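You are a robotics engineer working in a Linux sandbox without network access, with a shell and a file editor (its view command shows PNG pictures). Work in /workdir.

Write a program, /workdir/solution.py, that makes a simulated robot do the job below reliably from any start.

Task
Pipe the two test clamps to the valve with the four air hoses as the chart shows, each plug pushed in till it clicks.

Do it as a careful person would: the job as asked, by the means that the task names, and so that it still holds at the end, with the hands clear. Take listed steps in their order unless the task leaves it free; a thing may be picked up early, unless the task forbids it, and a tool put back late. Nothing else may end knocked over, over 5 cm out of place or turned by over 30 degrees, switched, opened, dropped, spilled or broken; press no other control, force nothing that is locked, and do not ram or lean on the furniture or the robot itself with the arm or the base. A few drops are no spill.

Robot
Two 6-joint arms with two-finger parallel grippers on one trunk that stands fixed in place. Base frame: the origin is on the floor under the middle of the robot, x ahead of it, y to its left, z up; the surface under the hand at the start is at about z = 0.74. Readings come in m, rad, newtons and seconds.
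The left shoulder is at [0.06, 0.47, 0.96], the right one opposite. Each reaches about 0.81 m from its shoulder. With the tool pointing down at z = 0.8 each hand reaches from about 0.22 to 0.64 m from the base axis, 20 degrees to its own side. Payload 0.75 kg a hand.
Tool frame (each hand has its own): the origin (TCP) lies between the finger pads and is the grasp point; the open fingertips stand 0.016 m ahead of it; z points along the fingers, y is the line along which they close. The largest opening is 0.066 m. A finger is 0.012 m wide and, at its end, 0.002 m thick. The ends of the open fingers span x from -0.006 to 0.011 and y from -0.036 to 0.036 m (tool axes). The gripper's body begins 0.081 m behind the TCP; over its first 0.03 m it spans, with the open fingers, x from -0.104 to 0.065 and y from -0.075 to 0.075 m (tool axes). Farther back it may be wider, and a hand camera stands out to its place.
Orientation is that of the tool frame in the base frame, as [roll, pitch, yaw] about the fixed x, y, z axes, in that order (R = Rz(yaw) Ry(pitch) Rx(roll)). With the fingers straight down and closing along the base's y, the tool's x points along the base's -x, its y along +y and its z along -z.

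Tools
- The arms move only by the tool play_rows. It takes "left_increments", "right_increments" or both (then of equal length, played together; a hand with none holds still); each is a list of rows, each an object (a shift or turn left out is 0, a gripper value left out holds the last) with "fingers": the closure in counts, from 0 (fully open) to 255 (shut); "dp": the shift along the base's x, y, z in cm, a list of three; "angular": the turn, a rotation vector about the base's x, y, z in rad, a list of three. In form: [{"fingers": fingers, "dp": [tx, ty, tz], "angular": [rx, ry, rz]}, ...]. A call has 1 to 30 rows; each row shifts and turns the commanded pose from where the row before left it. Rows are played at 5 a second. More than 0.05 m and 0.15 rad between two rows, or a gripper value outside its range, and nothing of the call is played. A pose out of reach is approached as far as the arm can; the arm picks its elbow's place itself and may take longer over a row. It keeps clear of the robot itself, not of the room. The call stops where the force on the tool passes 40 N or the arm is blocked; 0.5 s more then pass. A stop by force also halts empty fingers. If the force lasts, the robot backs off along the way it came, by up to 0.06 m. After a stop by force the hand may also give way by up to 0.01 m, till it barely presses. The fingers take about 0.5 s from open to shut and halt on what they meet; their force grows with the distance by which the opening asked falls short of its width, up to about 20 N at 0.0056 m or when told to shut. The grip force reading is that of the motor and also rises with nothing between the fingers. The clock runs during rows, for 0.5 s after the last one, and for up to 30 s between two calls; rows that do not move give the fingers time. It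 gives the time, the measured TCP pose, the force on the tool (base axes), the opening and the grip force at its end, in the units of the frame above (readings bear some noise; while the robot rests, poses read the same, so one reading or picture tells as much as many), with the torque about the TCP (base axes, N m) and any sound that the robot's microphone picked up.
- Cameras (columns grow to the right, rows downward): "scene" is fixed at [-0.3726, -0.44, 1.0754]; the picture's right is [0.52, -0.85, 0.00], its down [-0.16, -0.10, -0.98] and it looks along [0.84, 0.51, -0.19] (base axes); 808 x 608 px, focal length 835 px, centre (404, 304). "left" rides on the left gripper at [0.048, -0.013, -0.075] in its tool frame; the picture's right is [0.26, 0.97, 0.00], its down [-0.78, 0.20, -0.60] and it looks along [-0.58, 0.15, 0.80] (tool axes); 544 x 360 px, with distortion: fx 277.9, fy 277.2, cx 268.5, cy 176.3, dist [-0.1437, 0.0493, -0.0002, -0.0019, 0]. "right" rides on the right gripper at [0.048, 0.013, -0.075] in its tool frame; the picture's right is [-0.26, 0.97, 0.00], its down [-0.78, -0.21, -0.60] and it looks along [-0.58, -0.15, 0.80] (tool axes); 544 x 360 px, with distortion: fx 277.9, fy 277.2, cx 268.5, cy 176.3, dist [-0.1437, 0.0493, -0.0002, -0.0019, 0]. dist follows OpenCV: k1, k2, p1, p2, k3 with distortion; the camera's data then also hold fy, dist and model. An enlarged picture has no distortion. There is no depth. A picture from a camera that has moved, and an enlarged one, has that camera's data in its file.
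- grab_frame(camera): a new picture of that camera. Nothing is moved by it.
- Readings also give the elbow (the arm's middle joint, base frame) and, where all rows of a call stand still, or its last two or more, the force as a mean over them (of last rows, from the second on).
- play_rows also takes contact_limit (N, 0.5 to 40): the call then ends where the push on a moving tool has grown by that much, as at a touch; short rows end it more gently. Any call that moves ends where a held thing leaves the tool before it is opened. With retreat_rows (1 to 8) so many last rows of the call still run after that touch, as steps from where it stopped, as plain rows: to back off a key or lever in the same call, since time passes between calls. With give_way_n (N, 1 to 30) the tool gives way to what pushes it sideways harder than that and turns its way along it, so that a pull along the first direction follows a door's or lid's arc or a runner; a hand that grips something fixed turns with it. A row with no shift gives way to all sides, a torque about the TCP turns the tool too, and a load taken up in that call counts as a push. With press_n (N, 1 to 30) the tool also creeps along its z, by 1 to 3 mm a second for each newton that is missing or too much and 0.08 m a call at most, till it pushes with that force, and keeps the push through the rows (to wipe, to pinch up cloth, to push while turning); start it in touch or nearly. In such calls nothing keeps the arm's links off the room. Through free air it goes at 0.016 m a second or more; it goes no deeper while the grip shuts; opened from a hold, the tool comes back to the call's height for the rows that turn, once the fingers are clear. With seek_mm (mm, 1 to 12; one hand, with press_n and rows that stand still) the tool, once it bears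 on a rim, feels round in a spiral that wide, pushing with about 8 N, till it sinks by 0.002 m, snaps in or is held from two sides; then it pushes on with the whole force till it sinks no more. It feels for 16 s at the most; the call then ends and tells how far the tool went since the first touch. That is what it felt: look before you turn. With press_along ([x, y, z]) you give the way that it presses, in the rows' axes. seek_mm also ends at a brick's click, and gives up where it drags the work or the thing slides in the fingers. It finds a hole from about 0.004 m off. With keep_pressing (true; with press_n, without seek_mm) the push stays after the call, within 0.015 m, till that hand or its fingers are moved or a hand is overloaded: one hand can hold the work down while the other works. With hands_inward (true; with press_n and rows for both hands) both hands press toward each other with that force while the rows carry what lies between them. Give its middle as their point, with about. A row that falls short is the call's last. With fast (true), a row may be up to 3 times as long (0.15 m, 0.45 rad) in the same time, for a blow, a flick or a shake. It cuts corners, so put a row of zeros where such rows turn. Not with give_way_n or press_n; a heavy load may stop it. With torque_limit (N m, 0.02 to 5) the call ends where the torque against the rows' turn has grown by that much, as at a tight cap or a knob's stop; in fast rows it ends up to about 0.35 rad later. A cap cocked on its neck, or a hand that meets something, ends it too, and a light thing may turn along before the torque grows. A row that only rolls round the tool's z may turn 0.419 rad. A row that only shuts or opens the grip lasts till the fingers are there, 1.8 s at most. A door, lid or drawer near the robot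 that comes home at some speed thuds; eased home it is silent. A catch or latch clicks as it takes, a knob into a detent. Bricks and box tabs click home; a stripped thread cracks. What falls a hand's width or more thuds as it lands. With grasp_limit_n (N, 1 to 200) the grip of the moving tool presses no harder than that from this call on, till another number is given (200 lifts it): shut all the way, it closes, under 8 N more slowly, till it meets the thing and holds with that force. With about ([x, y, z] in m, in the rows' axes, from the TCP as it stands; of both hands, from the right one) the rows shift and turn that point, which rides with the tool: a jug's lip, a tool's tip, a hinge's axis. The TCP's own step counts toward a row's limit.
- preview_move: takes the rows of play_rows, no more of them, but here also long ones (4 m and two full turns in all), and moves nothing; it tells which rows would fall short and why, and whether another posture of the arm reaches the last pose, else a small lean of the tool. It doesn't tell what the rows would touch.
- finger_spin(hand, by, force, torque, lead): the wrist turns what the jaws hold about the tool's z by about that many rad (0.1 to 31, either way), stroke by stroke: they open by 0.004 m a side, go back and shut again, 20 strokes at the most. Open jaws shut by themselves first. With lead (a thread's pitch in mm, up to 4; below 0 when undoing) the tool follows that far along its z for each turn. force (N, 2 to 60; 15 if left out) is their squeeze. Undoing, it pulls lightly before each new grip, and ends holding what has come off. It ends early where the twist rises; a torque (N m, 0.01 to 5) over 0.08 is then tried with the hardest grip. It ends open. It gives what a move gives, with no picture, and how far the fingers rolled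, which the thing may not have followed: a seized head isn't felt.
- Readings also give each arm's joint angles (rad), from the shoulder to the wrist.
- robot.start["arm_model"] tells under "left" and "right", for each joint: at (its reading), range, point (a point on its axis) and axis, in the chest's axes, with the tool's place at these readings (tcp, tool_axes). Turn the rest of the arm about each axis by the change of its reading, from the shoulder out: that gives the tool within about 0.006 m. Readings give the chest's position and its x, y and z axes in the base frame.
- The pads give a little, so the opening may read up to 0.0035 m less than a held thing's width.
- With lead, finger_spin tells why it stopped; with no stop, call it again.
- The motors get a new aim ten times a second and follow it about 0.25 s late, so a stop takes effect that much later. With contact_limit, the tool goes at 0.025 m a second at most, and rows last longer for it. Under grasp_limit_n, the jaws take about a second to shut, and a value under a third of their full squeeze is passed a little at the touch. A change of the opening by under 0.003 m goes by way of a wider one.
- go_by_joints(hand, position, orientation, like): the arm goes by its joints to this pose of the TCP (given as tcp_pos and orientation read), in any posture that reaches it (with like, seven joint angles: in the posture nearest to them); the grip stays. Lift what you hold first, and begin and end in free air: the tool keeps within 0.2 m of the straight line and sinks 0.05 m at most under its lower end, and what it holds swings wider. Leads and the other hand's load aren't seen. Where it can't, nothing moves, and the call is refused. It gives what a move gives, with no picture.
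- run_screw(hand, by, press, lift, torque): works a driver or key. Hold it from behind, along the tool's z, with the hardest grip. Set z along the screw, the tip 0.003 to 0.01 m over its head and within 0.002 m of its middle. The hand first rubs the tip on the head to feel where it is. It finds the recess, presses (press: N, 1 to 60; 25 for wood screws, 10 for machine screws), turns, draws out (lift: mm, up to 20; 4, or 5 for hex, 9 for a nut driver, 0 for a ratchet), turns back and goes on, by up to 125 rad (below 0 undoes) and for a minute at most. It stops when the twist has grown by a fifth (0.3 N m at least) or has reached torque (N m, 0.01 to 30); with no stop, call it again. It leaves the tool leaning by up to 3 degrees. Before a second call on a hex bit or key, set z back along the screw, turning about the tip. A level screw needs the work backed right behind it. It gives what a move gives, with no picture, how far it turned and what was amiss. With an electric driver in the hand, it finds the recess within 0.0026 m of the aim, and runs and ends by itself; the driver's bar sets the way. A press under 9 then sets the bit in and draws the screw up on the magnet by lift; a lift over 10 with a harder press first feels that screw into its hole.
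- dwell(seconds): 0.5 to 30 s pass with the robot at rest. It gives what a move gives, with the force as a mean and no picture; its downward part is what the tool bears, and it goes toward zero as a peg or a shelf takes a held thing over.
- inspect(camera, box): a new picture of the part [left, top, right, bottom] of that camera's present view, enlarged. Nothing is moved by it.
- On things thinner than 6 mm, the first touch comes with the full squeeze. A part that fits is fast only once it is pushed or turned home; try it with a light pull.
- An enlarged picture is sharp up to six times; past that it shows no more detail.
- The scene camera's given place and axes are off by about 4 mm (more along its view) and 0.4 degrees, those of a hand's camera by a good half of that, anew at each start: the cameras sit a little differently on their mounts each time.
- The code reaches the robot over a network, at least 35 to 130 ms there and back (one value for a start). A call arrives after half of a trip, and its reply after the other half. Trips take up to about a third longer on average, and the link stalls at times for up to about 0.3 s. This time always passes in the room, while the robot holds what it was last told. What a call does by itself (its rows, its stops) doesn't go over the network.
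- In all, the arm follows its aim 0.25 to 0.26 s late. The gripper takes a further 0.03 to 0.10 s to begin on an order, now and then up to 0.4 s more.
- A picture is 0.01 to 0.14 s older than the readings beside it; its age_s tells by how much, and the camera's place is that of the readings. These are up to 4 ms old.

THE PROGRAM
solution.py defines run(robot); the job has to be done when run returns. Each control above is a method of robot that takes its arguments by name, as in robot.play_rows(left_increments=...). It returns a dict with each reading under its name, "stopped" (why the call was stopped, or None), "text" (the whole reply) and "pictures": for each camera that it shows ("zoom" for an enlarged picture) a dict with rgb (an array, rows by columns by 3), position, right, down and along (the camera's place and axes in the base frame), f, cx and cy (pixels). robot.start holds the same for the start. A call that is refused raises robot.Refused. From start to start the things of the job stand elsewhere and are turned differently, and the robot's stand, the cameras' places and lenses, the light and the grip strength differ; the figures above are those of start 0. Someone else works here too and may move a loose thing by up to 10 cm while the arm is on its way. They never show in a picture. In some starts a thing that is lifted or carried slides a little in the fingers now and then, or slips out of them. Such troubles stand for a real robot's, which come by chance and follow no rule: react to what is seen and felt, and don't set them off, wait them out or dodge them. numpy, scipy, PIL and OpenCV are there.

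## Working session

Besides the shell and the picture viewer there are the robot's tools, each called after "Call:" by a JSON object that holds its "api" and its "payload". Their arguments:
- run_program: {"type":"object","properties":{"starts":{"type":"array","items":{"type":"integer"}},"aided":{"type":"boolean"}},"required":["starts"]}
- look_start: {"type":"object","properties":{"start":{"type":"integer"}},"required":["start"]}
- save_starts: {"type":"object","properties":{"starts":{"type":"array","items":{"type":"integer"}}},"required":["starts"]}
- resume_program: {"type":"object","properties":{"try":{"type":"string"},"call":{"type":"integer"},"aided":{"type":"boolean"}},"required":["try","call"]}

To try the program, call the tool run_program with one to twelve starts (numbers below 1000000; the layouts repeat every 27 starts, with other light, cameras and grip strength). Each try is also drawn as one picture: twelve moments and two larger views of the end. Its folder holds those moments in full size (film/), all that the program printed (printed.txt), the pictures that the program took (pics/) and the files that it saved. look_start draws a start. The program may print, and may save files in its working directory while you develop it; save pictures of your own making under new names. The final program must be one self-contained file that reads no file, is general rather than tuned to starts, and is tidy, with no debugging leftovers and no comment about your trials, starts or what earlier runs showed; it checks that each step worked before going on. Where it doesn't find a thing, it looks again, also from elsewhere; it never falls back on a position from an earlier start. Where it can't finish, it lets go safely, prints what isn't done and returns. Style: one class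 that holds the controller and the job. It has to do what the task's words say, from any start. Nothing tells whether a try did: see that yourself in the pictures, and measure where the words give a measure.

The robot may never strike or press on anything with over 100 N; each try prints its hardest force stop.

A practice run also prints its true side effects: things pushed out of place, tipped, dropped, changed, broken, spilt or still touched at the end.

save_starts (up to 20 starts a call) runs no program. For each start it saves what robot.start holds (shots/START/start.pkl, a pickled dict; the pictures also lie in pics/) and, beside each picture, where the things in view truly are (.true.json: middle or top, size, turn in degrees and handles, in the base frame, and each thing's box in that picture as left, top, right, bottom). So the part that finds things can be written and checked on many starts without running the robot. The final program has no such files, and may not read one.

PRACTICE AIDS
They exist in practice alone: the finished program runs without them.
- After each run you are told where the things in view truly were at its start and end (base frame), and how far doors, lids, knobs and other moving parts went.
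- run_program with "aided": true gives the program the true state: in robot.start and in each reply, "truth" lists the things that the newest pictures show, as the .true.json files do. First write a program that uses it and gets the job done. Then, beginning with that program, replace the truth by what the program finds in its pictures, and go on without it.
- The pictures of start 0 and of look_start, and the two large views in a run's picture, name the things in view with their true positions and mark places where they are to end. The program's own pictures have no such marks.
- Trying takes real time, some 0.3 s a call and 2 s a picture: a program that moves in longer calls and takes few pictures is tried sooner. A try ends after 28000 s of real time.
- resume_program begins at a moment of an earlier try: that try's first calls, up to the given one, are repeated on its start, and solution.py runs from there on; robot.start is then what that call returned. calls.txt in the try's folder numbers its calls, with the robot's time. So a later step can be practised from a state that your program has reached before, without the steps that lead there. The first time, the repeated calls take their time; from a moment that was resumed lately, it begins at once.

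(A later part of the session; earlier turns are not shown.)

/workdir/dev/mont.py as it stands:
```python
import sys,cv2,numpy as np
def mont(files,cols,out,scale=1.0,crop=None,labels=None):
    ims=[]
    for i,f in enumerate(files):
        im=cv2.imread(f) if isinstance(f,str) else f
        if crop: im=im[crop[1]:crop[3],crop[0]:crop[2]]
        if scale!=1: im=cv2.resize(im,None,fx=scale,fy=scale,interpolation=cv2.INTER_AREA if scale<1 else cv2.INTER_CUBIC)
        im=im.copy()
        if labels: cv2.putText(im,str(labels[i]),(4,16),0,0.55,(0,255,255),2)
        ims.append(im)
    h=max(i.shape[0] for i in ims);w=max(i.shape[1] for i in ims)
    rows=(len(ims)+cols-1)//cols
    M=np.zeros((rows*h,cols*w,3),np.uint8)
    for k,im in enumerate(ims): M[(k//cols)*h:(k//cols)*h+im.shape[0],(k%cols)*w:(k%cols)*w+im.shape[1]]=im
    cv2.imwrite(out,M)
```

View /workdir/tmp/a.png

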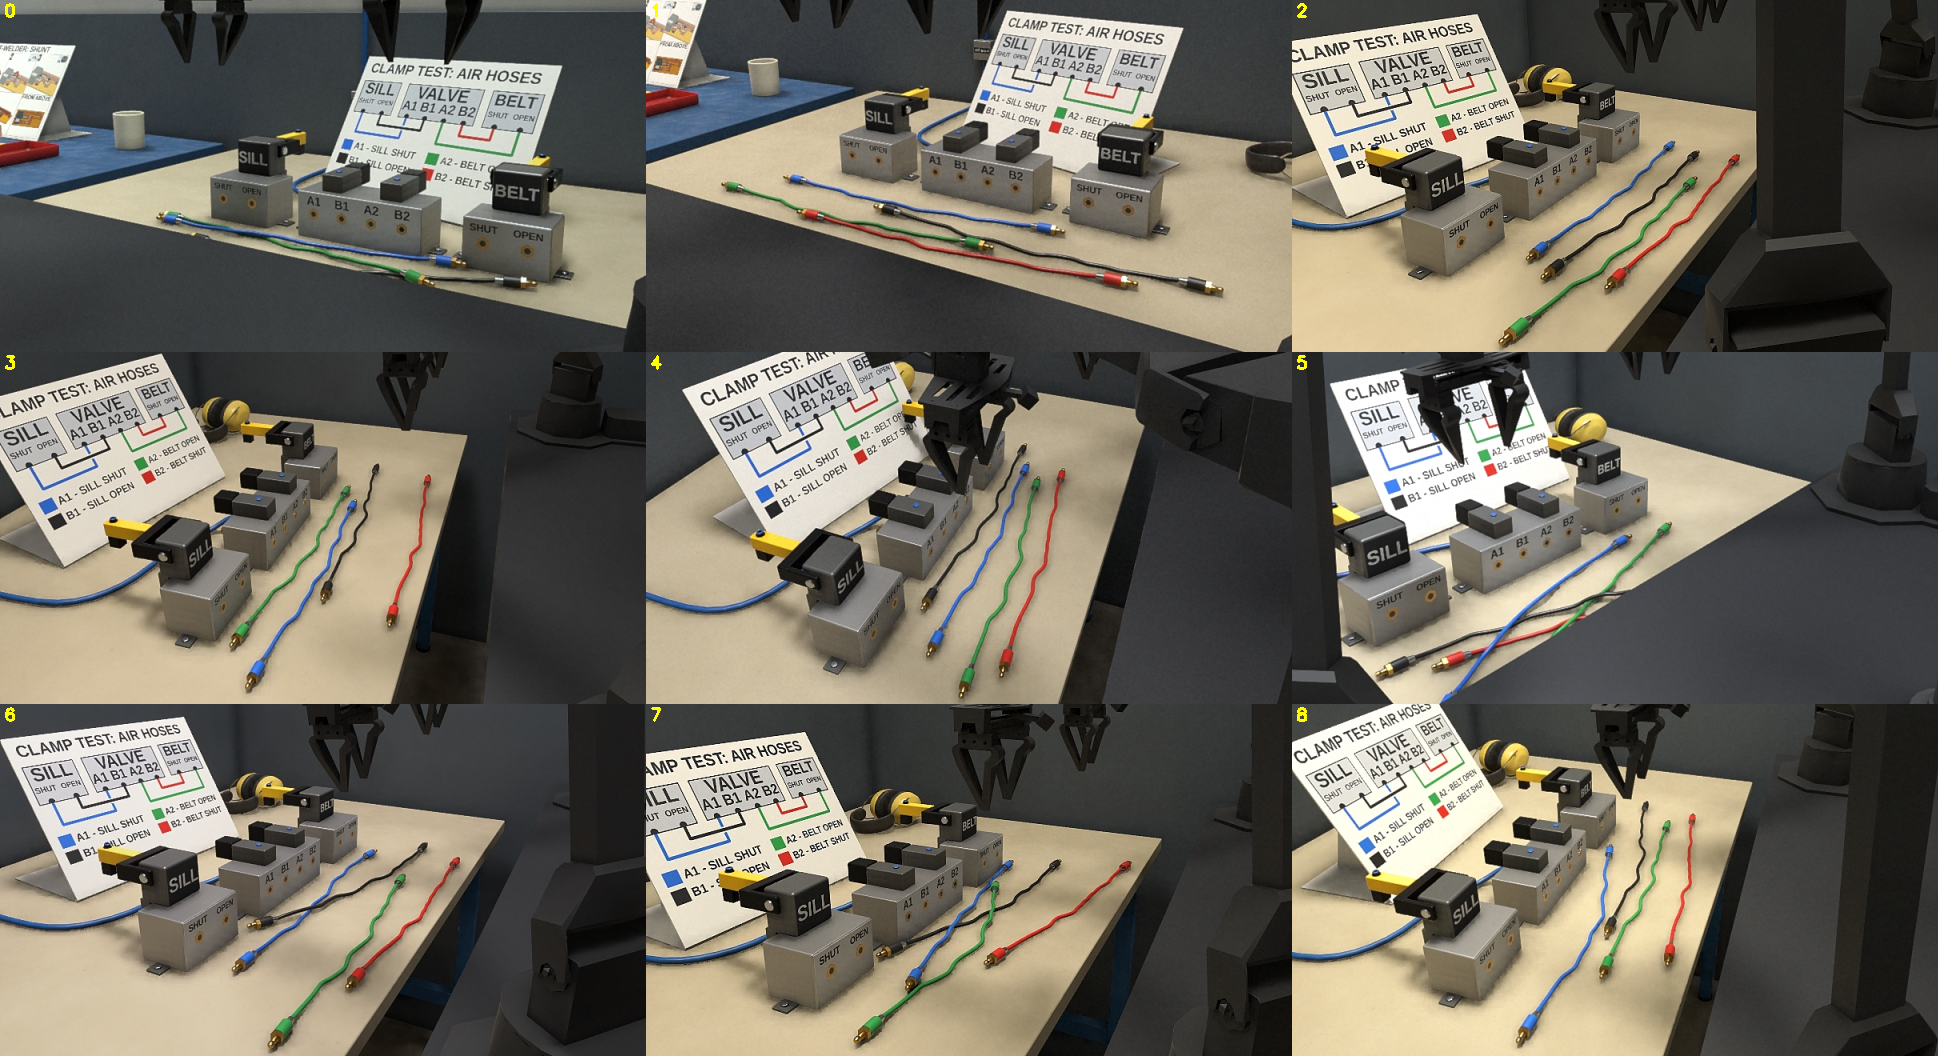

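View /workdir/tmp/b.png

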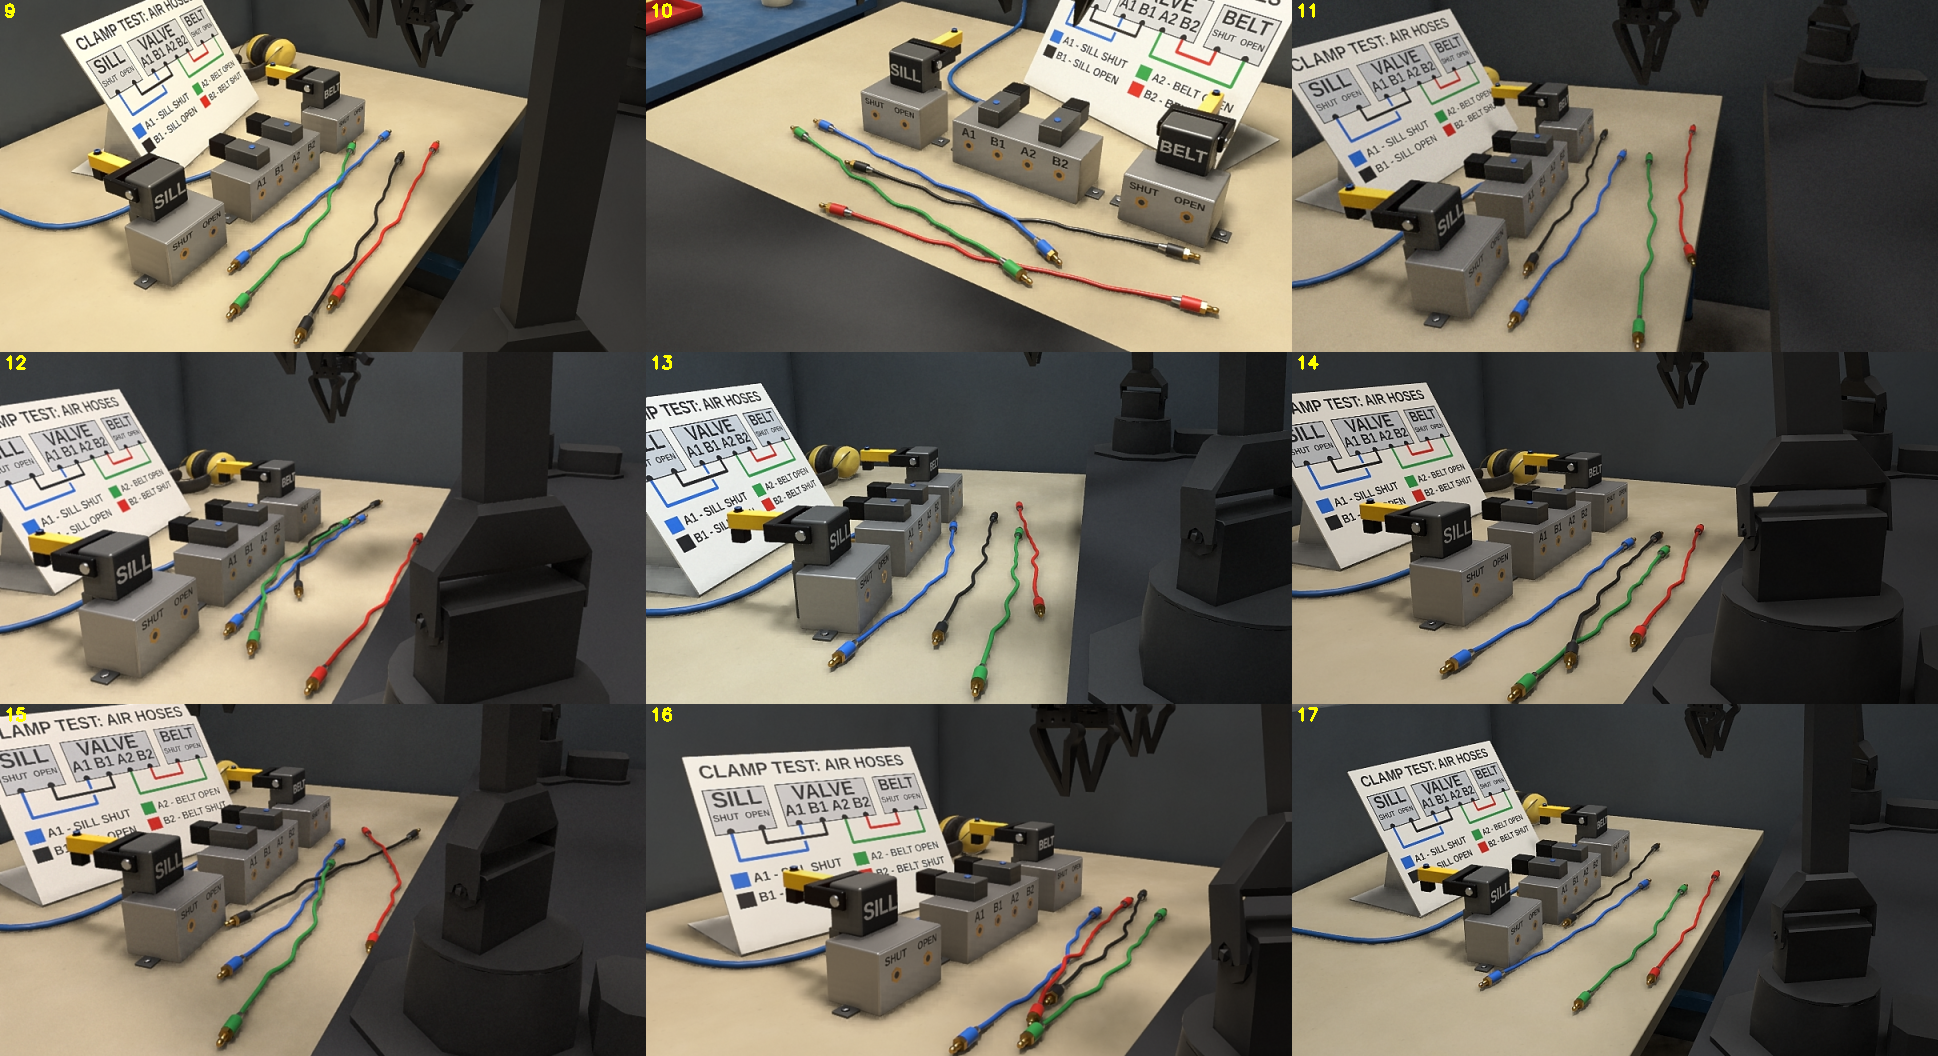

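View /workdir/tmp/c.png

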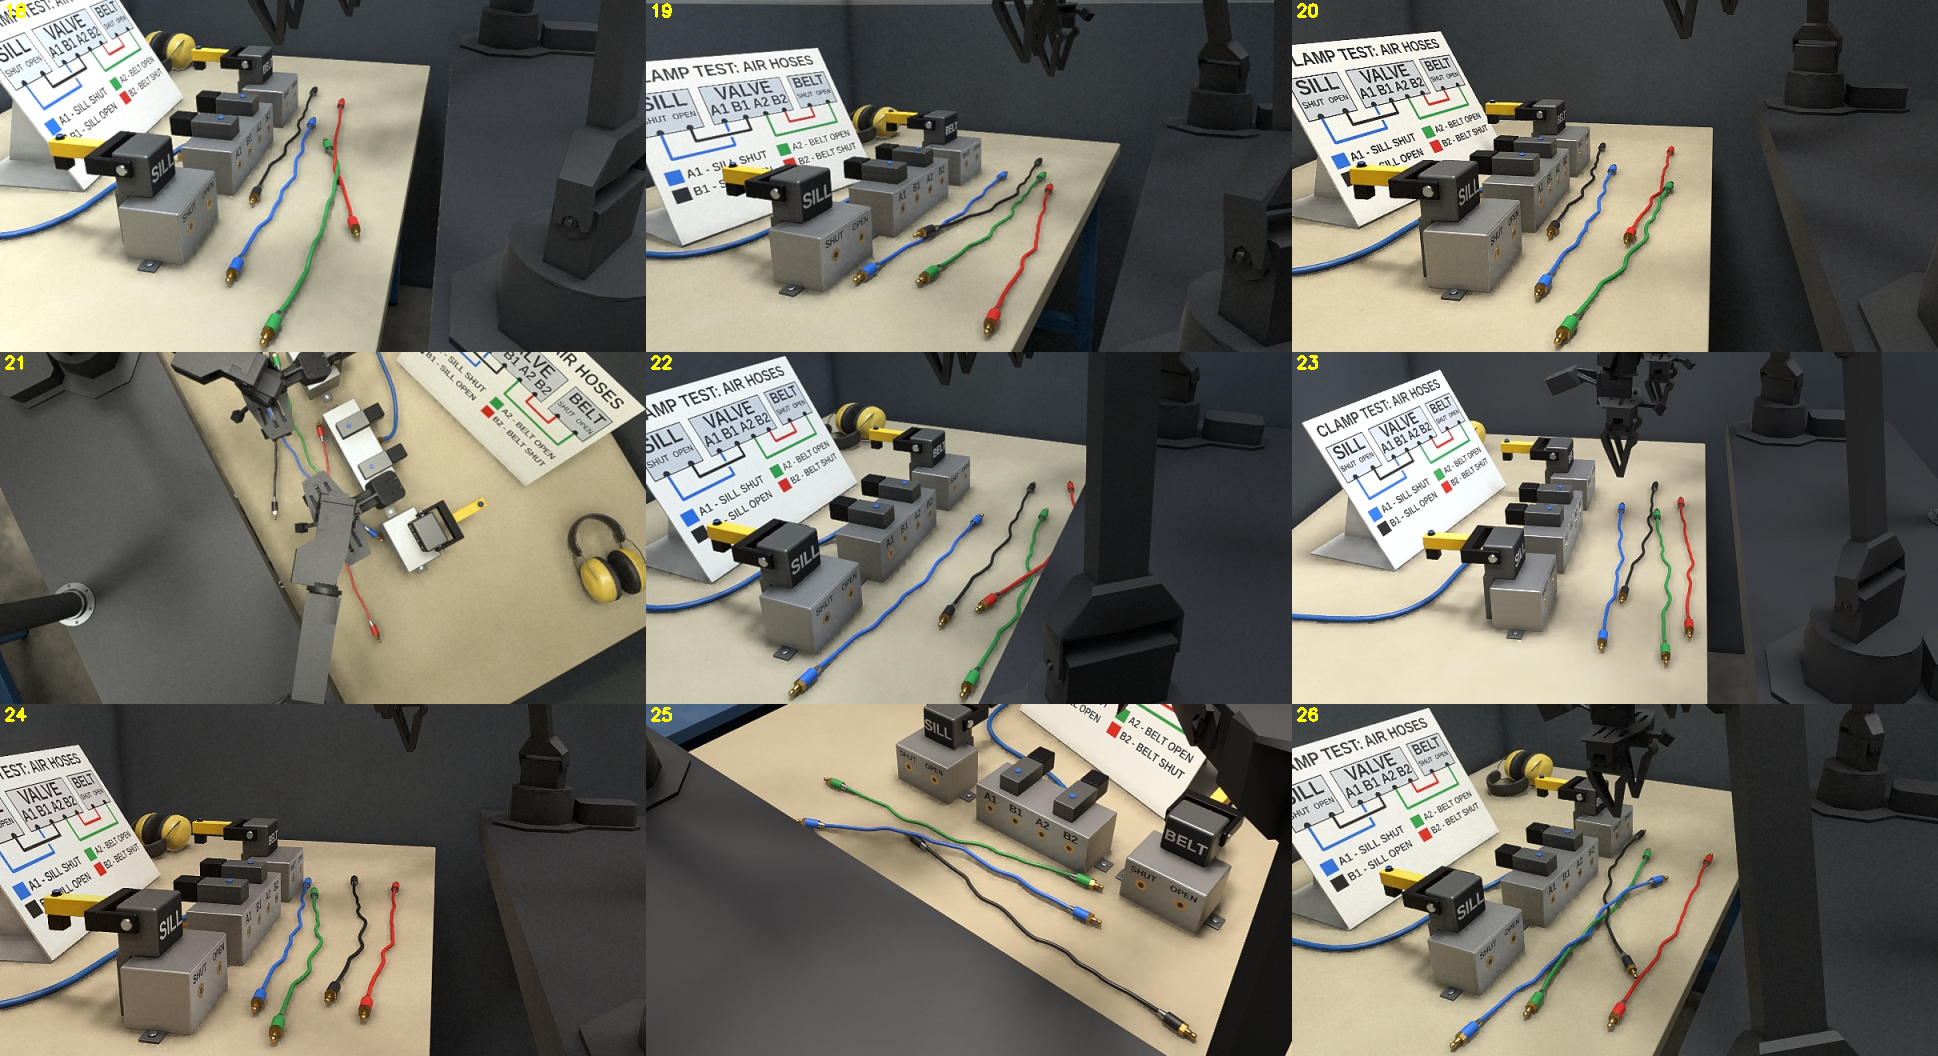

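```bash
cd /workdir; python3 -c "
import sys,json,pickle; sys.path.insert(0,'dev')
from mont import mont
import numpy as np
mont([f'shots/{i}/pics/000_{s}.png' for i in range(1,7) for s in ('right','left')],4,'tmp/a.png',0.9,None,[i for i in range(1,7) for s in (0,1)])
names=set()
for i in range(30):
    T={}
    for c in ('scene','left','right'):
        for t in json.load(open(f'shots/{i}/pics/000_{c}.true.json'))['things']:
            names.add(t['name'])
            if 'plug' in t['name']: T[(t['name'][:3],tuple(t['centre']))]=(t['yaw'],t['tilt'])
    d=pickle.load(open(f'shots/{i}/start.pkl','rb'))
    print(i,d['arm_model']['left']['point'][1],d['chest position'],d['pictures']['left']['f'],d['pictures']['left']['rgb'].shape,d['pictures']['scene']['position'])
    print('   ',' '.join(f'{k[0]}({k[1][0]:.2f},{k[1][1]:.2f},{k[1][2]:.3f},{v[0]:.0f})' for k,v in sorted(T.items())))
print(names)
"
```

```text
0 [0.06, 0.47, 0.0] [0.0001, 0.0, 0.9601] 277.9 (360, 544, 3) [-0.3726 -0.44    1.0754]
    bla(0.37,0.22,0.747,-2) bla(0.45,-0.24,0.747,-166) blu(0.42,0.33,0.747,7) blu(0.47,-0.14,0.747,-176) gre(0.39,-0.13,0.748,166) gre(0.44,0.34,0.747,5) red(0.33,-0.37,0.747,-174)
1 [0.06, 0.47, 0.0] [-0.0001, 0.0001, 0.9598] 277.9 (360, 544, 3) [-0.3034 -0.4016  1.1474]
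    bla(0.42,0.16,0.747,0) bla(0.43,-0.32,0.747,-180) blu(0.45,0.38,0.747,4) blu(0.48,-0.09,0.747,-176) gre(0.37,0.45,0.747,2) gre(0.39,-0.02,0.747,-178) red(0.35,0.25,0.747,5) red(0.39,-0.23,0.747,-176)
2 [0.06, 0.47, 0.0] [0.0001, 0.0, 0.9601] 277.9 (360, 544, 3) [0.0232 0.7526 1.1813]
    bla(0.40,-0.26,0.747,178) bla(0.42,0.22,0.747,-2) blu(0.46,0.19,0.747,1) blu(0.47,-0.29,0.747,-179) gre(0.36,-0.13,0.747,177) gre(0.38,0.34,0.747,-3) red(0.32,-0.28,0.747,179) red(0.33,0.20,0.747,-1)
3 [0.06, 0.47, 0.0] [-0.0002, 0.0001, 0.9601] 277.9 (360, 544, 3) [0.2029 0.7879 1.2628]
    bla(0.42,0.14,0.747,4) bla(0.46,-0.33,0.747,-176) blu(0.45,0.34,0.747,1) blu(0.46,-0.14,0.747,-179) gre(0.49,-0.20,0.747,178) gre(0.50,0.28,0.747,-2) red(0.31,0.17,0.747,3) red(0.33,-0.31,0.747,-177)
4 [0.06, 0.47, 0.0] [0.0, 0.0001, 0.9599] 277.9 (360, 544, 3) [0.1738 0.6724 1.3614]
    bla(0.46,0.15,0.747,0) bla(0.46,-0.33,0.747,-180) blu(0.41,0.22,0.747,2) blu(0.43,-0.25,0.747,-178) gre(0.35,0.26,0.747,6) gre(0.39,-0.21,0.747,-175) red(0.31,0.21,0.747,5) red(0.35,-0.26,0.747,-175)
5 [0.06, 0.47, 0.0] [-0.0001, -0.0001, 0.9599] 277.9 (360, 544, 3) [-0.2899  0.5789  1.2726]
    bla(0.37,0.25,0.747,-4) blu(0.26,0.26,0.747,31) blu(0.39,-0.20,0.747,-179) gre(0.36,-0.29,0.747,-169) red(0.24,-0.27,0.747,171) red(0.33,0.20,0.747,-13)
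6 [0.06, 0.47, 0.0] [0.0001, -0.0, 0.9598] 277.9 (360, 544, 3) [0.0825 0.8311 1.1479]
    bla(0.40,-0.27,0.748,-1) bla(0.52,0.19,0.748,151) blu(0.48,0.29,0.747,0) blu(0.48,-0.18,0.747,170) gre(0.35,0.40,0.747,3) gre(0.38,-0.07,0.747,-177) red(0.31,-0.21,0.747,179) red(0.32,0.26,0.747,-1)
7 [0.06, 0.47, 0.0] [-0.0001, -0.0, 0.9599] 277.9 (360, 544, 3) [0.0971 0.8259 1.1406]
    bla(0.44,-0.28,0.747,176) bla(0.53,0.18,0.747,-16) blu(0.46,0.24,0.747,14) blu(0.53,-0.23,0.747,-180) gre(0.45,0.36,0.747,0) gre(0.50,-0.11,0.748,-160) red(0.31,-0.33,0.747,170) red(0.39,0.14,0.747,-10)
8 [0.06, 0.47, 0.0] [-0.0002, 0.0001, 0.96] 277.9 (360, 544, 3) [0.1378 0.7513 1.2699]
    bla(0.37,0.09,0.747,4) bla(0.45,-0.38,0.747,-172) blu(0.40,0.32,0.747,0) blu(0.46,-0.15,0.747,-167) gre(0.34,0.18,0.747,4) gre(0.37,-0.30,0.747,-177) red(0.27,0.12,0.747,8) red(0.33,-0.35,0.747,-172)
9 [0.06, 0.47, 0.0] [0.0, 0.0001, 0.9599] 277.9 (360, 544, 3) [0.0304 0.7777 1.2919]
    bla(0.34,0.32,0.747,10) bla(0.42,-0.15,0.747,-170) blu(0.48,-0.22,0.747,178) blu(0.49,0.26,0.747,1) gre(0.43,0.33,0.747,5) gre(0.52,-0.14,0.747,-164) red(0.33,0.25,0.747,6) red(0.38,-0.23,0.747,-174)
10 [0.06, 0.47, 0.0] [-0.0, -0.0, 0.9601] 277.9 (360, 544, 3) [-0.2554 -0.3764  1.2866]
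    bla(0.39,0.22,0.747,5) bla(0.45,-0.25,0.747,-174) blu(0.36,-0.11,0.748,154) blu(0.45,0.35,0.747,-6) gre(0.31,-0.10,0.748,164) gre(0.41,0.37,0.747,-14) red(0.28,0.17,0.747,10) red(0.37,-0.29,0.747,-170)
11 [0.06, 0.47, 0.0] [-0.0, -0.0001, 0.9599] 277.9 (360, 544, 3) [0.2312 0.7003 1.2047]
    bla(0.50,0.13,0.747,2) bla(0.52,-0.35,0.747,-178) blu(0.45,-0.25,0.747,177) blu(0.48,0.23,0.747,-3) gre(0.33,0.23,0.747,9) gre(0.40,-0.24,0.747,-171) red(0.28,0.06,0.747,18) red(0.33,-0.41,0.747,-180)
12 [0.06, 0.47, 0.0] [0.0001, -0.0001, 0.96] 277.9 (360, 544, 3) [0.0528 0.7622 1.1062]
    bla(0.35,0.08,0.748,25) bla(0.36,-0.38,0.748,163) blu(0.36,-0.26,0.747,168) blu(0.39,0.21,0.747,4) gre(0.35,0.24,0.747,-160) gre(0.38,-0.22,0.748,-10) red(0.23,-0.19,0.747,177) red(0.25,0.28,0.747,-2)
13 [0.06, 0.47, 0.0] [-0.0001, 0.0001, 0.9599] 277.9 (360, 544, 3) [0.1709 0.8788 1.0838]
    bla(0.34,0.28,0.747,2) bla(0.35,-0.19,0.747,-178) blu(0.42,-0.12,0.747,-169) blu(0.43,0.35,0.747,-9) gre(0.27,0.37,0.747,2) gre(0.29,-0.10,0.747,-178) red(0.23,0.19,0.747,11) red(0.31,-0.28,0.747,-170)
14 [0.06, 0.47, 0.0] [-0.0, 0.0, 0.9601] 277.9 (360, 544, 3) [0.0228 0.9208 1.0834]
    bla(0.32,0.32,0.748,20) bla(0.38,-0.15,0.747,177) blu(0.41,-0.09,0.747,175) blu(0.43,0.38,0.747,-3) gre(0.34,0.40,0.747,0) gre(0.34,-0.07,0.747,-180) red(0.27,0.25,0.747,6) red(0.32,-0.22,0.747,-174)
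15 [0.06, 0.47, 0.0] [-0.0001, 0.0001, 0.9599] 277.9 (360, 544, 3) [0.0438 0.896  1.1295]
    bla(0.26,-0.23,0.749,-17) bla(0.42,0.22,0.747,159) blu(0.36,0.34,0.747,-6) blu(0.38,-0.13,0.747,179) gre(0.31,0.45,0.747,3) gre(0.36,-0.02,0.748,-174) red(0.22,0.23,0.747,6) red(0.36,-0.22,0.748,-148)
16 [0.06, 0.47, 0.0] [-0.0001, 0.0, 0.96] 277.9 (360, 544, 3) [0.0476 0.7986 1.0675]
    bla(0.34,0.15,0.747,5) bla(0.39,-0.32,0.747,-172) blu(0.37,0.30,0.747,2) blu(0.42,-0.17,0.747,-177) gre(0.32,0.25,0.747,1) gre(0.32,-0.22,0.747,-180) red(0.34,0.21,0.747,15) red(0.39,-0.26,0.747,180)
17 [0.06, 0.47, 0.0] [0.0001, 0.0, 0.96] 277.9 (360, 544, 3) [0.0353 1.1199 1.2551]
    bla(0.50,-0.38,0.747,178) bla(0.52,0.10,0.747,-2) blu(0.45,-0.13,0.747,169) blu(0.54,0.34,0.747,-12) gre(0.36,-0.12,0.747,178) gre(0.38,0.35,0.747,-2) red(0.31,0.25,0.747,1) red(0.32,-0.23,0.747,-179)
18 [0.06, 0.47, 0.0] [0.0001, -0.0001, 0.9601] 277.9 (360, 544, 3) [0.184  0.9056 1.19  ]
    bla(0.45,0.17,0.747,6) bla(0.47,-0.31,0.747,-179) blu(0.41,0.35,0.747,2) blu(0.43,-0.13,0.747,-178) gre(0.34,0.43,0.748,168) gre(0.38,-0.03,0.748,41) red(0.29,0.22,0.748,22) red(0.40,-0.24,0.748,-179)
19 [0.06, 0.47, 0.0] [0.0001, -0.0, 0.9601] 277.9 (360, 544, 3) [0.1372 0.8019 1.0883]
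    bla(0.43,-0.37,0.747,-179) bla(0.49,0.10,0.754,-17) blu(0.47,-0.23,0.747,176) blu(0.51,0.24,0.747,-4) gre(0.39,-0.26,0.747,176) gre(0.43,0.21,0.747,-8) red(0.31,0.29,0.747,6) red(0.36,-0.19,0.747,-174)
20 [0.06, 0.47, 0.0] [-0.0002, -0.0, 0.9598] 277.9 (360, 544, 3) [0.2894 0.8696 1.0815]
    bla(0.51,0.11,0.747,2) bla(0.53,-0.37,0.747,-178) blu(0.47,-0.20,0.747,180) blu(0.47,0.28,0.747,0) gre(0.35,-0.11,0.747,172) gre(0.42,0.36,0.747,-8) red(0.37,-0.36,0.747,177) red(0.39,0.12,0.747,-3)
21 [0.06, 0.47, 0.0] [-0.0001, 0.0001, 0.9598] 277.9 (360, 544, 3) [ 0.2964 -0.1367  1.8364]
    bla(0.24,-0.01,0.748,-26) bla(0.46,0.41,0.748,150) blu(0.33,0.29,0.748,6) blu(0.41,-0.17,0.748,-157) gre(0.37,-0.17,0.748,-179) gre(0.41,0.30,0.748,-11) red(0.31,-0.36,0.747,175) red(0.42,0.10,0.747,-15)
22 [0.06, 0.47, 0.0] [0.0, 0.0001, 0.9599] 277.9 (360, 544, 3) [0.045  0.8184 1.2428]
    bla(0.30,0.21,0.747,1) bla(0.31,-0.26,0.747,-180) blu(0.36,-0.08,0.747,174) blu(0.41,0.39,0.747,-6) gre(0.23,0.33,0.747,-2) gre(0.25,-0.15,0.747,179) red(0.23,-0.30,0.747,-164) red(0.26,0.16,0.748,-21)
23 [0.06, 0.47, 0.0] [0.0, -0.0, 0.9599] 277.9 (360, 544, 3) [0.2717 1.1441 1.3515]
    bla(0.35,-0.30,0.747,177) bla(0.37,0.18,0.747,-3) blu(0.39,0.31,0.747,3) blu(0.41,-0.17,0.747,-177) gre(0.29,0.33,0.747,5) gre(0.33,-0.14,0.747,-175) red(0.26,0.26,0.747,3) red(0.28,-0.21,0.747,-177)
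24 [0.06, 0.47, 0.0] [-0.0001, 0.0002, 0.9601] 277.9 (360, 544, 3) [0.2858 0.9017 1.0989]
    bla(0.40,0.23,0.747,-5) bla(0.43,-0.24,0.747,-172) blu(0.48,0.26,0.747,5) blu(0.52,-0.21,0.747,-175) gre(0.44,0.32,0.747,5) gre(0.50,-0.15,0.747,-168) red(0.35,-0.22,0.747,180) red(0.35,0.26,0.747,0)
25 [0.06, 0.47, 0.0] [0.0002, -0.0002, 0.96] 277.9 (360, 544, 3) [-0.2332 -0.4813  1.4377]
    bla(0.28,-0.37,0.747,175) bla(0.33,0.10,0.747,-5) blu(0.25,0.26,0.747,-153) blu(0.36,-0.19,0.748,3) gre(0.35,0.31,0.747,8) gre(0.42,-0.16,0.747,-172) red(0.21,-0.25,0.747,-179)
26 [0.06, 0.47, 0.0] [-0.0001, 0.0, 0.9601] 277.9 (360, 544, 3) [0.0686 0.7341 1.2713]
    bla(0.32,0.11,0.748,46) bla(0.47,-0.33,0.747,175) blu(0.36,-0.15,0.749,151) blu(0.45,0.32,0.747,-7) gre(0.40,0.23,0.747,-176) gre(0.42,-0.24,0.747,11) red(0.29,0.21,0.747,1) red(0.30,-0.27,0.747,-180)
27 [0.06, 0.47, 0.0] [-0.0001, 0.0001, 0.9601] 277.9 (360, 544, 3) [-0.3435 -0.4544  1.162 ]
    bla(0.37,0.22,0.747,-2) bla(0.45,-0.24,0.747,-166) blu(0.42,0.33,0.747,7) blu(0.47,-0.14,0.747,-176) gre(0.39,-0.13,0.748,166) gre(0.44,0.34,0.747,5) red(0.28,0.11,0.747,6) red(0.33,-0.37,0.747,-174)
28 [0.06, 0.47, 0.0] [0.0001, -0.0, 0.9599] 277.9 (360, 544, 3) [-0.2375 -0.4579  1.2271]
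    bla(0.42,0.16,0.747,0) bla(0.43,-0.32,0.747,-180) blu(0.45,0.38,0.747,4) blu(0.48,-0.09,0.747,-177) gre(0.37,0.45,0.747,2) gre(0.39,-0.03,0.747,-178) red(0.35,0.25,0.747,5) red(0.39,-0.23,0.747,-176)
29 [0.06, 0.47, 0.0] [0.0001, 0.0, 0.9599] 277.9 (360, 544, 3) [-0.2005 -0.4728  1.2558]
    bla(0.40,-0.26,0.747,178) bla(0.42,0.22,0.747,-1) blu(0.46,0.19,0.747,1) blu(0.47,-0.29,0.747,-179) gre(0.36,-0.13,0.747,177) gre(0.38,0.34,0.747,-3) red(0.32,-0.28,0.747,179) red(0.33,0.20,0.747,-1)
{'blue air hose', 'green hose plug', 'green air hose', 'red hose plug', 'black hose plug', 'black air hose', 'red air hose', 'blue hose plug'}
```

View /workdir/tmp/a.png

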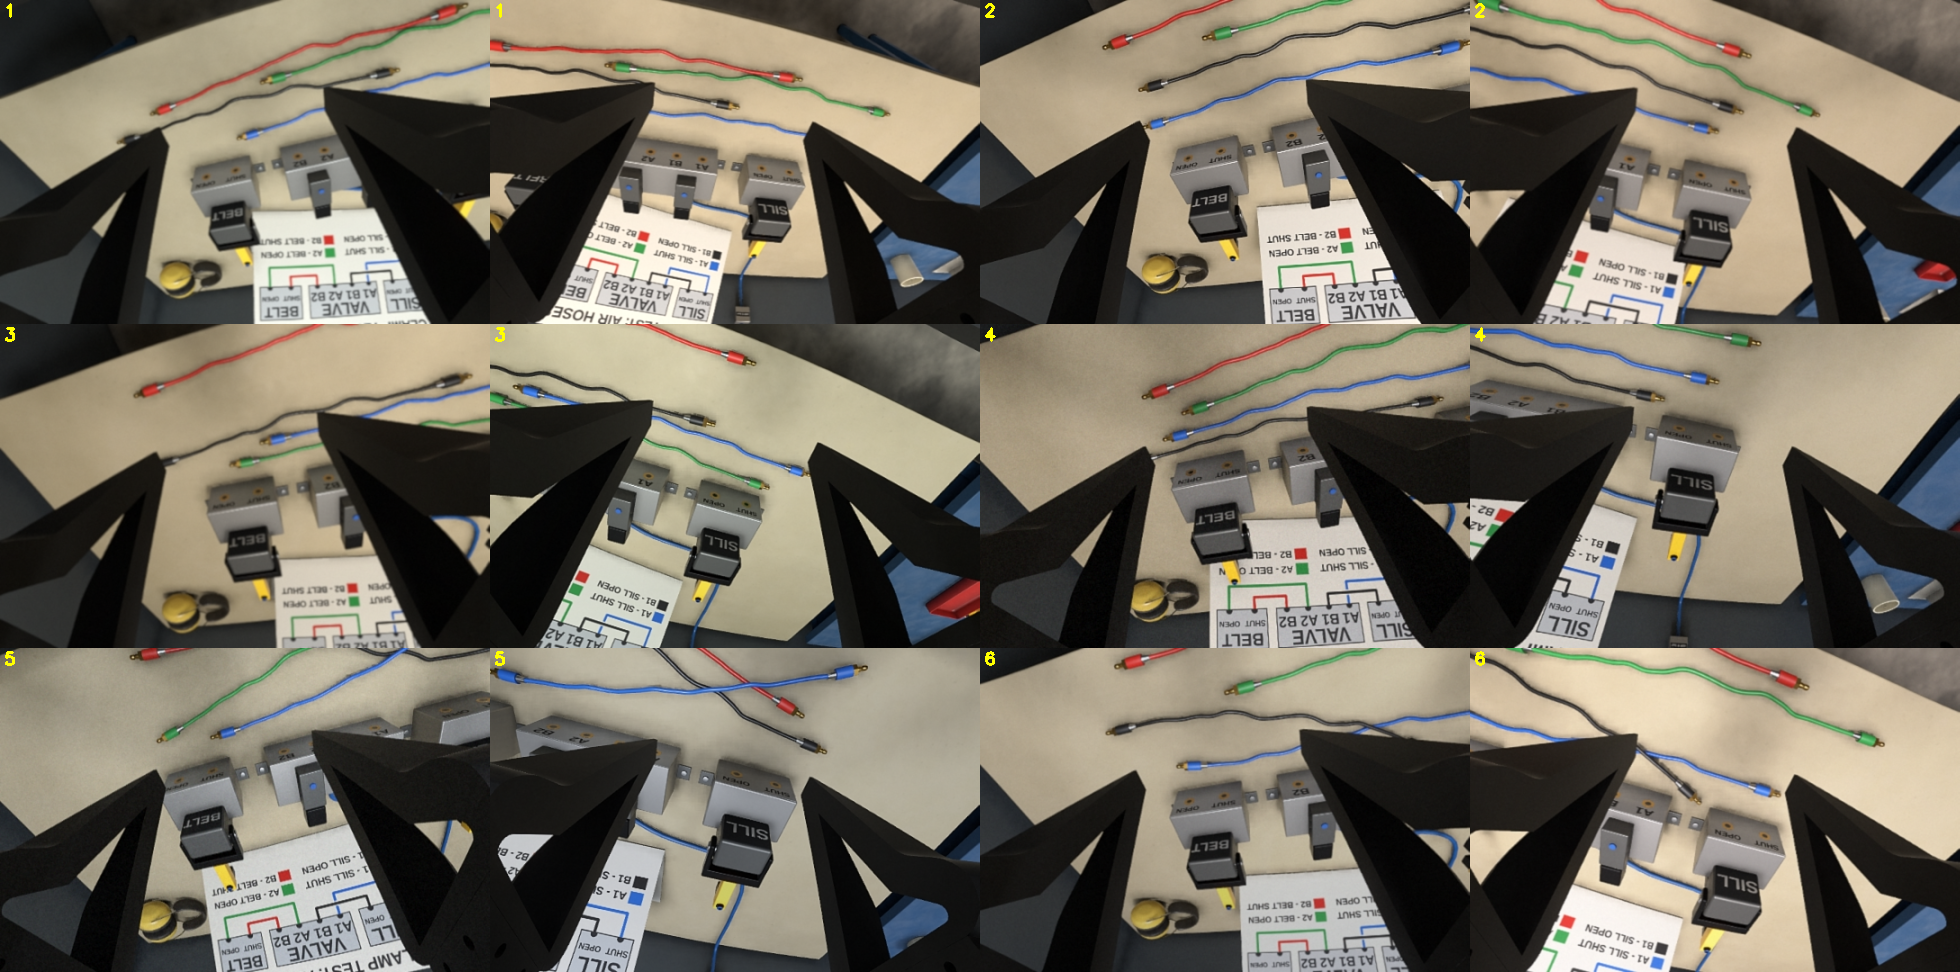

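```bash
cd /workdir; cat > solution.py <<'E'
import numpy as np, pickle, os, time
from scipy.spatial.transform import Rotation as Rot
R0=np.diag([-1.,1,-1])
def ori(h,t,r=0):
    return Rot.from_euler('z',h,degrees=True).as_matrix()@Rot.from_euler('x',r,degrees=True).as_matrix()@Rot.from_euler('y',-t,degrees=True).as_matrix()@R0
def run(robot):
    print(os.getcwd(), os.path.exists('/workdir/dev'), [a for a in dir(robot) if not a.startswith('__')])
    log=[robot.start]
    st={'r':robot.start}
    cmd={}
    def pose(h): 
        r=st['r']; return np.array(r[h+'_tcp_pos']),Rot.from_euler('xyz',r[h+'_orientation']).as_matrix()
    for h in ('left','right'): cmd[h]=pose(h)
    def go(h,p,R,f=None):
        p0,Ra=cmd[h]; d=np.array(p)-p0; w=Rot.from_matrix(R@Ra.T).as_rotvec()
        n=int(max(1,np.ceil(np.linalg.norm(d)/0.03),np.ceil(np.linalg.norm(w)/0.12)))
        rows=[{'dp':list(d*100/n),'angular':list(w/n)} for _ in range(n)]+[{'dp':[0,0,0]}]*2
        if f is not None: rows[0]['fingers']=f
        t=time.time()
        r=robot.play_rows(**{h+'_increments':rows}); st['r']=r; cmd[h]=(np.array(p),R)
        pm,Rm=pose(h)
        print(h,'t',r['time'],'err mm',np.round((pm-p)*1000,1),'deg',np.round(np.degrees(Rot.from_matrix(Rm@R.T).as_rotvec()),2),r[h+'_contact_force'],r['stopped'],list(r['pictures']),round(time.time()-t,1))
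        log.append(dict(r)); return r
    r=go('left',[0.36,0.2,0.95],ori(0,0)); print(r['text']); print({k:type(v) for k,v in r.items()})
    go('left',[0.33,0.2,0.92],ori(0,0))
    go('left',[0.33,0.2,0.85],ori(0,20))
    go('left',[0.40,0.2,0.81],ori(0,30))
    r=robot.inspect(camera='left',box=[180,100,360,220]); print(r['text']); log.append(dict(r))
    go('left',[0.40,0.08,0.81],ori(0,30))
    r=robot.inspect(camera='left',box=[180,100,360,220]); log.append(dict(r))
    go('left',[0.40,0.08,0.81],ori(0,30),255)
    go('left',[0.33,0.25,0.95],ori(0,0),0)
    go('right',[0.33,-0.15,0.92],ori(0,0))
    go('right',[0.40,-0.2,0.81],ori(0,30))
    go('right',[0.40,-0.05,0.81],ori(0,30))
    r=robot.grab_frame(camera='scene'); log.append(dict(r)); print(r['text'])
    r=robot.inspect(camera='scene',box=[500,420,700,500]); log.append(dict(r))
    pickle.dump(log,open('log.pkl','wb'))
E
```

```text
(no output)
```

Call:
{"api": "run_program", "payload": {"starts": [0], "aided": true}}

```text
start 0: the program ran to its end; ended at 20 s after 14 calls; force stops 0; side effects: none; picture: runs/004_start0/film.png
truly, at the start (base frame, m): blue air hose middle [0.446, 0.097, 0.746]; blue hose plug middle [0.424, 0.334, 0.747], turned 7.0 degrees; blue hose plug middle [0.475, -0.14, 0.747], turned -176.0 degrees; black air hose middle [0.389, -0.012, 0.743]; black hose plug middle [0.372, 0.224, 0.747], turned -2.0 degrees; black hose plug middle [0.449, -0.241, 0.747], turned -166.0 degrees; green air hose middle [0.428, 0.107, 0.745]; green hose plug middle [0.441, 0.345, 0.747], turned 5.0 degrees; green hose plug middle [0.393, -0.129, 0.748], turned 166.0 degrees; red air hose middle [0.3, -0.13, 0.743]; red hose plug middle [0.329, -0.366, 0.747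], turned -174.0 degrees
truly, at the end (base frame, m): blue air hose middle [0.446, 0.097, 0.746]; blue hose plug middle [0.424, 0.334, 0.747], turned 7.0 degrees; blue hose plug middle [0.475, -0.14, 0.747], turned -176.0 degrees; black air hose middle [0.389, -0.012, 0.743]; black hose plug middle [0.372, 0.224, 0.747], turned -2.0 degrees; black hose plug middle [0.449, -0.241, 0.747], turned -166.0 degrees; green air hose middle [0.428, 0.107, 0.745]; green hose plug middle [0.441, 0.345, 0.747], turned 5.0 degrees; green hose plug middle [0.393, -0.129, 0.748], turned 166.0 degrees; hose chart middle [0.785, 0.005, 0.873], turned -104.0 degrees
 2.5]
left_mean force: [1.01, -0.56, 2.61]
left_moment: [0.13, 0.16, -0.01]
left_finger_gap: 0.0659
left_gripper_force: 0.1
left_joint angles: [0.726, 0.182, 0.0, 1.681, -0.002, 1.267, 0.724]
left_elbow: [0.1442, 0.3949, 1.244]
right_tcp_pos: [0.3196, -0.1522, 1.046]
right_orientation: [-3.133, -0.009, -3.14]
right_contact_force: [-1.3, -0.9, -1.2]
right_mean force: [-0.55, -0.67, -0.87]
right_moment: [0.09, -0.08, -0.01]
right_finger_gap: 0.0659
right_gripper_force: 0.0
right_joint angles: [0.885, 0.182, 0.0, 1.386, 0.002, 1.587, 0.883]
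right_elbow: [0.131, -0.3832, 1.2439]
left joints allow a turn about the tool's z of: [3.665, -2.269]
chest position: [0.0001, 0.0, 0.9601]
chest axes: [[1.0, 0.0, 0.0], [0.0, 1.0, 0.0], [0.0, 0.0, 1.0]]
{'stopped': <class 'NoneType'>, 'text': <class 'str'>, 'time': <class 'float'>, 'left_tcp_pos': <class 'list'>, 'left_orientation': <class 'list'>, 'left_contact_force': <class 'list'>, 'left_mean force': <class 'list'>, 'left_moment': <class 'list'>, 'left_finger_gap': <class 'float'>, 'left_gripper_force': <class 'float'>, 'left_joint angles': <class 'list'>, 'left_elbow': <class 'list'>, 'right_tcp_pos': <class 'list'>, 'right_orientation': <class 'list'>, 'right_contact_force': <class 'list'>, 'right_mean force': <class 'list'>, 'right_moment': <class 'list'>, 'right_finger_gap': <class 'float'>, 'right_gripper_force': <class 'float'>, 'right_joint angles': <class 'list'>, 'right_elbow': <class 'list'>, "left joints allow a turn about the tool's z of": <class 'list'>, 'chest position': <class 'list'>, 'chest axes': <class 'list'>, 'truth': <class 'list'>, 'pictures': <class 'dict'>}
left t 3.0 err mm [-1.2  2.9 -5.7] deg [ 0.78  0.57 -0.1 ] [4.4, -4.4, 1.1] None [] 1.0
left t 4.7 err mm [ 0.1 -0.2  5.7] deg [-0.68 -0.8  -0.16] [1.0, -1.2, 3.8] None [] 1.2
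left t 6.3 err mm [-3.8  4.6  4.5] deg [ 0.13 -0.08 -0.42] [-3.8, 3.4, 1.8] None [] 1.2
2.91 times; it has an f, cx and cy of its own
left t 8.5 err mm [-2.1  6.1  0.9] deg [-0.18 -0.19 -0.19] [-3.6, 6.0, 1.7] None [] 1.6
left t 10.2 err mm [-2.6  5.1  1.3] deg [ 0.02 -0.19 -0.19] [-3.2, 5.9, 0.6] None [] 1.3
left t 12.9 err mm [-1.1 -3.3 -3.9] deg [ 0.21 -0.   -0.21] [4.3, -3.8, -0.7] None [] 2.1
right t 14.9 err mm [-2.4 -0.5  7.3] deg [ 0.38 -0.17  0.02] [0.4, 1.2, 2.6] None [] 2.3
right t 16.9 err mm [-2.   0.2  8.6] deg [ 0.43 -0.37  0.45] [0.1, 2.1, 1.5] None [] 1.1
right t 19.2 err mm [-2.2 -3.1  0.9] deg [ 0.08 -0.02  0.25] [-3.3, -6.1, 0.8] None [] 1.2
taken
```

```bash
cd /workdir; ls -R runs/004_start0 | head -40; head -c 1200 runs/004_start0/printed.txt; cut -c1-200 runs/004_start0/calls.txt
```

```text
runs/004_start0:
calls.txt
film
film.png
log.pkl
pics
printed.txt
solution.py

runs/004_start0/film:
00_0s.png
01_0s.png
02_6s.png
03_6s.png
04_13s.png
05_13s.png
06_19s.png
07_19s.png
08_19s.png
09_19s.png
10_20s.png
11_20s.png

runs/004_start0/pics:
000_left.json
000_left.png
000_right.json
000_right.png
000_scene.json
000_scene.png
006_zoom.json
006_zoom.png
008_zoom.json
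008_zoom.png
016_scene.json
016_scene.png
017_zoom.json
017_zoom.png
/workdir/runs/004_start0 True ['Refused', '_answer', '_n', 'start']
left t 1.6 err mm [1.6 2.9 8.8] deg [-0.49 -0.69 -0.09] [1.1, -0.9, 2.5] None [] 1.4
time: 1.6
left_tcp_pos: [0.3616, 0.2029, 0.9588]
left_orientation: [-3.133, 0.012, 3.14]
left_contact_force: [1.1, -0.9, 2.5]
left_mean force: [1.01, -0.56, 2.61]
left_moment: [0.13, 0.16, -0.01]
left_finger_gap: 0.0659
left_gripper_force: 0.1
left_joint angles: [0.726, 0.182, 0.0, 1.681, -0.002, 1.267, 0.724]
left_elbow: [0.1442, 0.3949, 1.244]
right_tcp_pos: [0.3196, -0.1522, 1.046]
right_orientation: [-3.133, -0.009, -3.14]
right_contact_force: [-1.3, -0.9, -1.2]
right_mean force: [-0.55, -0.67, -0.87]
right_moment: [0.09, -0.08, -0.01]
right_finger_gap: 0.0659
right_gripper_force: 0.0
right_joint angles: [0.885, 0.182, 0.0, 1.386, 0.002, 1.587, 0.883]
right_elbow: [0.131, -0.3832, 1.2439]
left joints allow a turn about the tool's z of: [3.665, -2.269]
chest position: [0.0001, 0.0, 0.9601]
chest axes: [[1.0, 0.0, 0.0], [0.0, 1.0, 0.0], [0.0, 0.0, 1.0]]
{'stopped': <class 'NoneType'>, 'text': <class 'str'>, 'time': <class 'float'>, 'left_tcp_pos': <class 'list'>, 'left_orientation': <class 'list'>, 'left_contact_force': <class 'l1 1.6 s play_rows
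2 3.0 s play_rows
3 4.7 s play_rows
4 6.3 s play_rows
5 6.5 s inspect
6 8.5 s play_rows
7 8.6 s inspect
8 10.2 s play_rows
9 12.9 s play_rows
10 14.9 s play_rows
11 16.9 s play_rows
12 19.2 s play_rows
13 19.3 s grab_frame
14 19.5 s inspect
```

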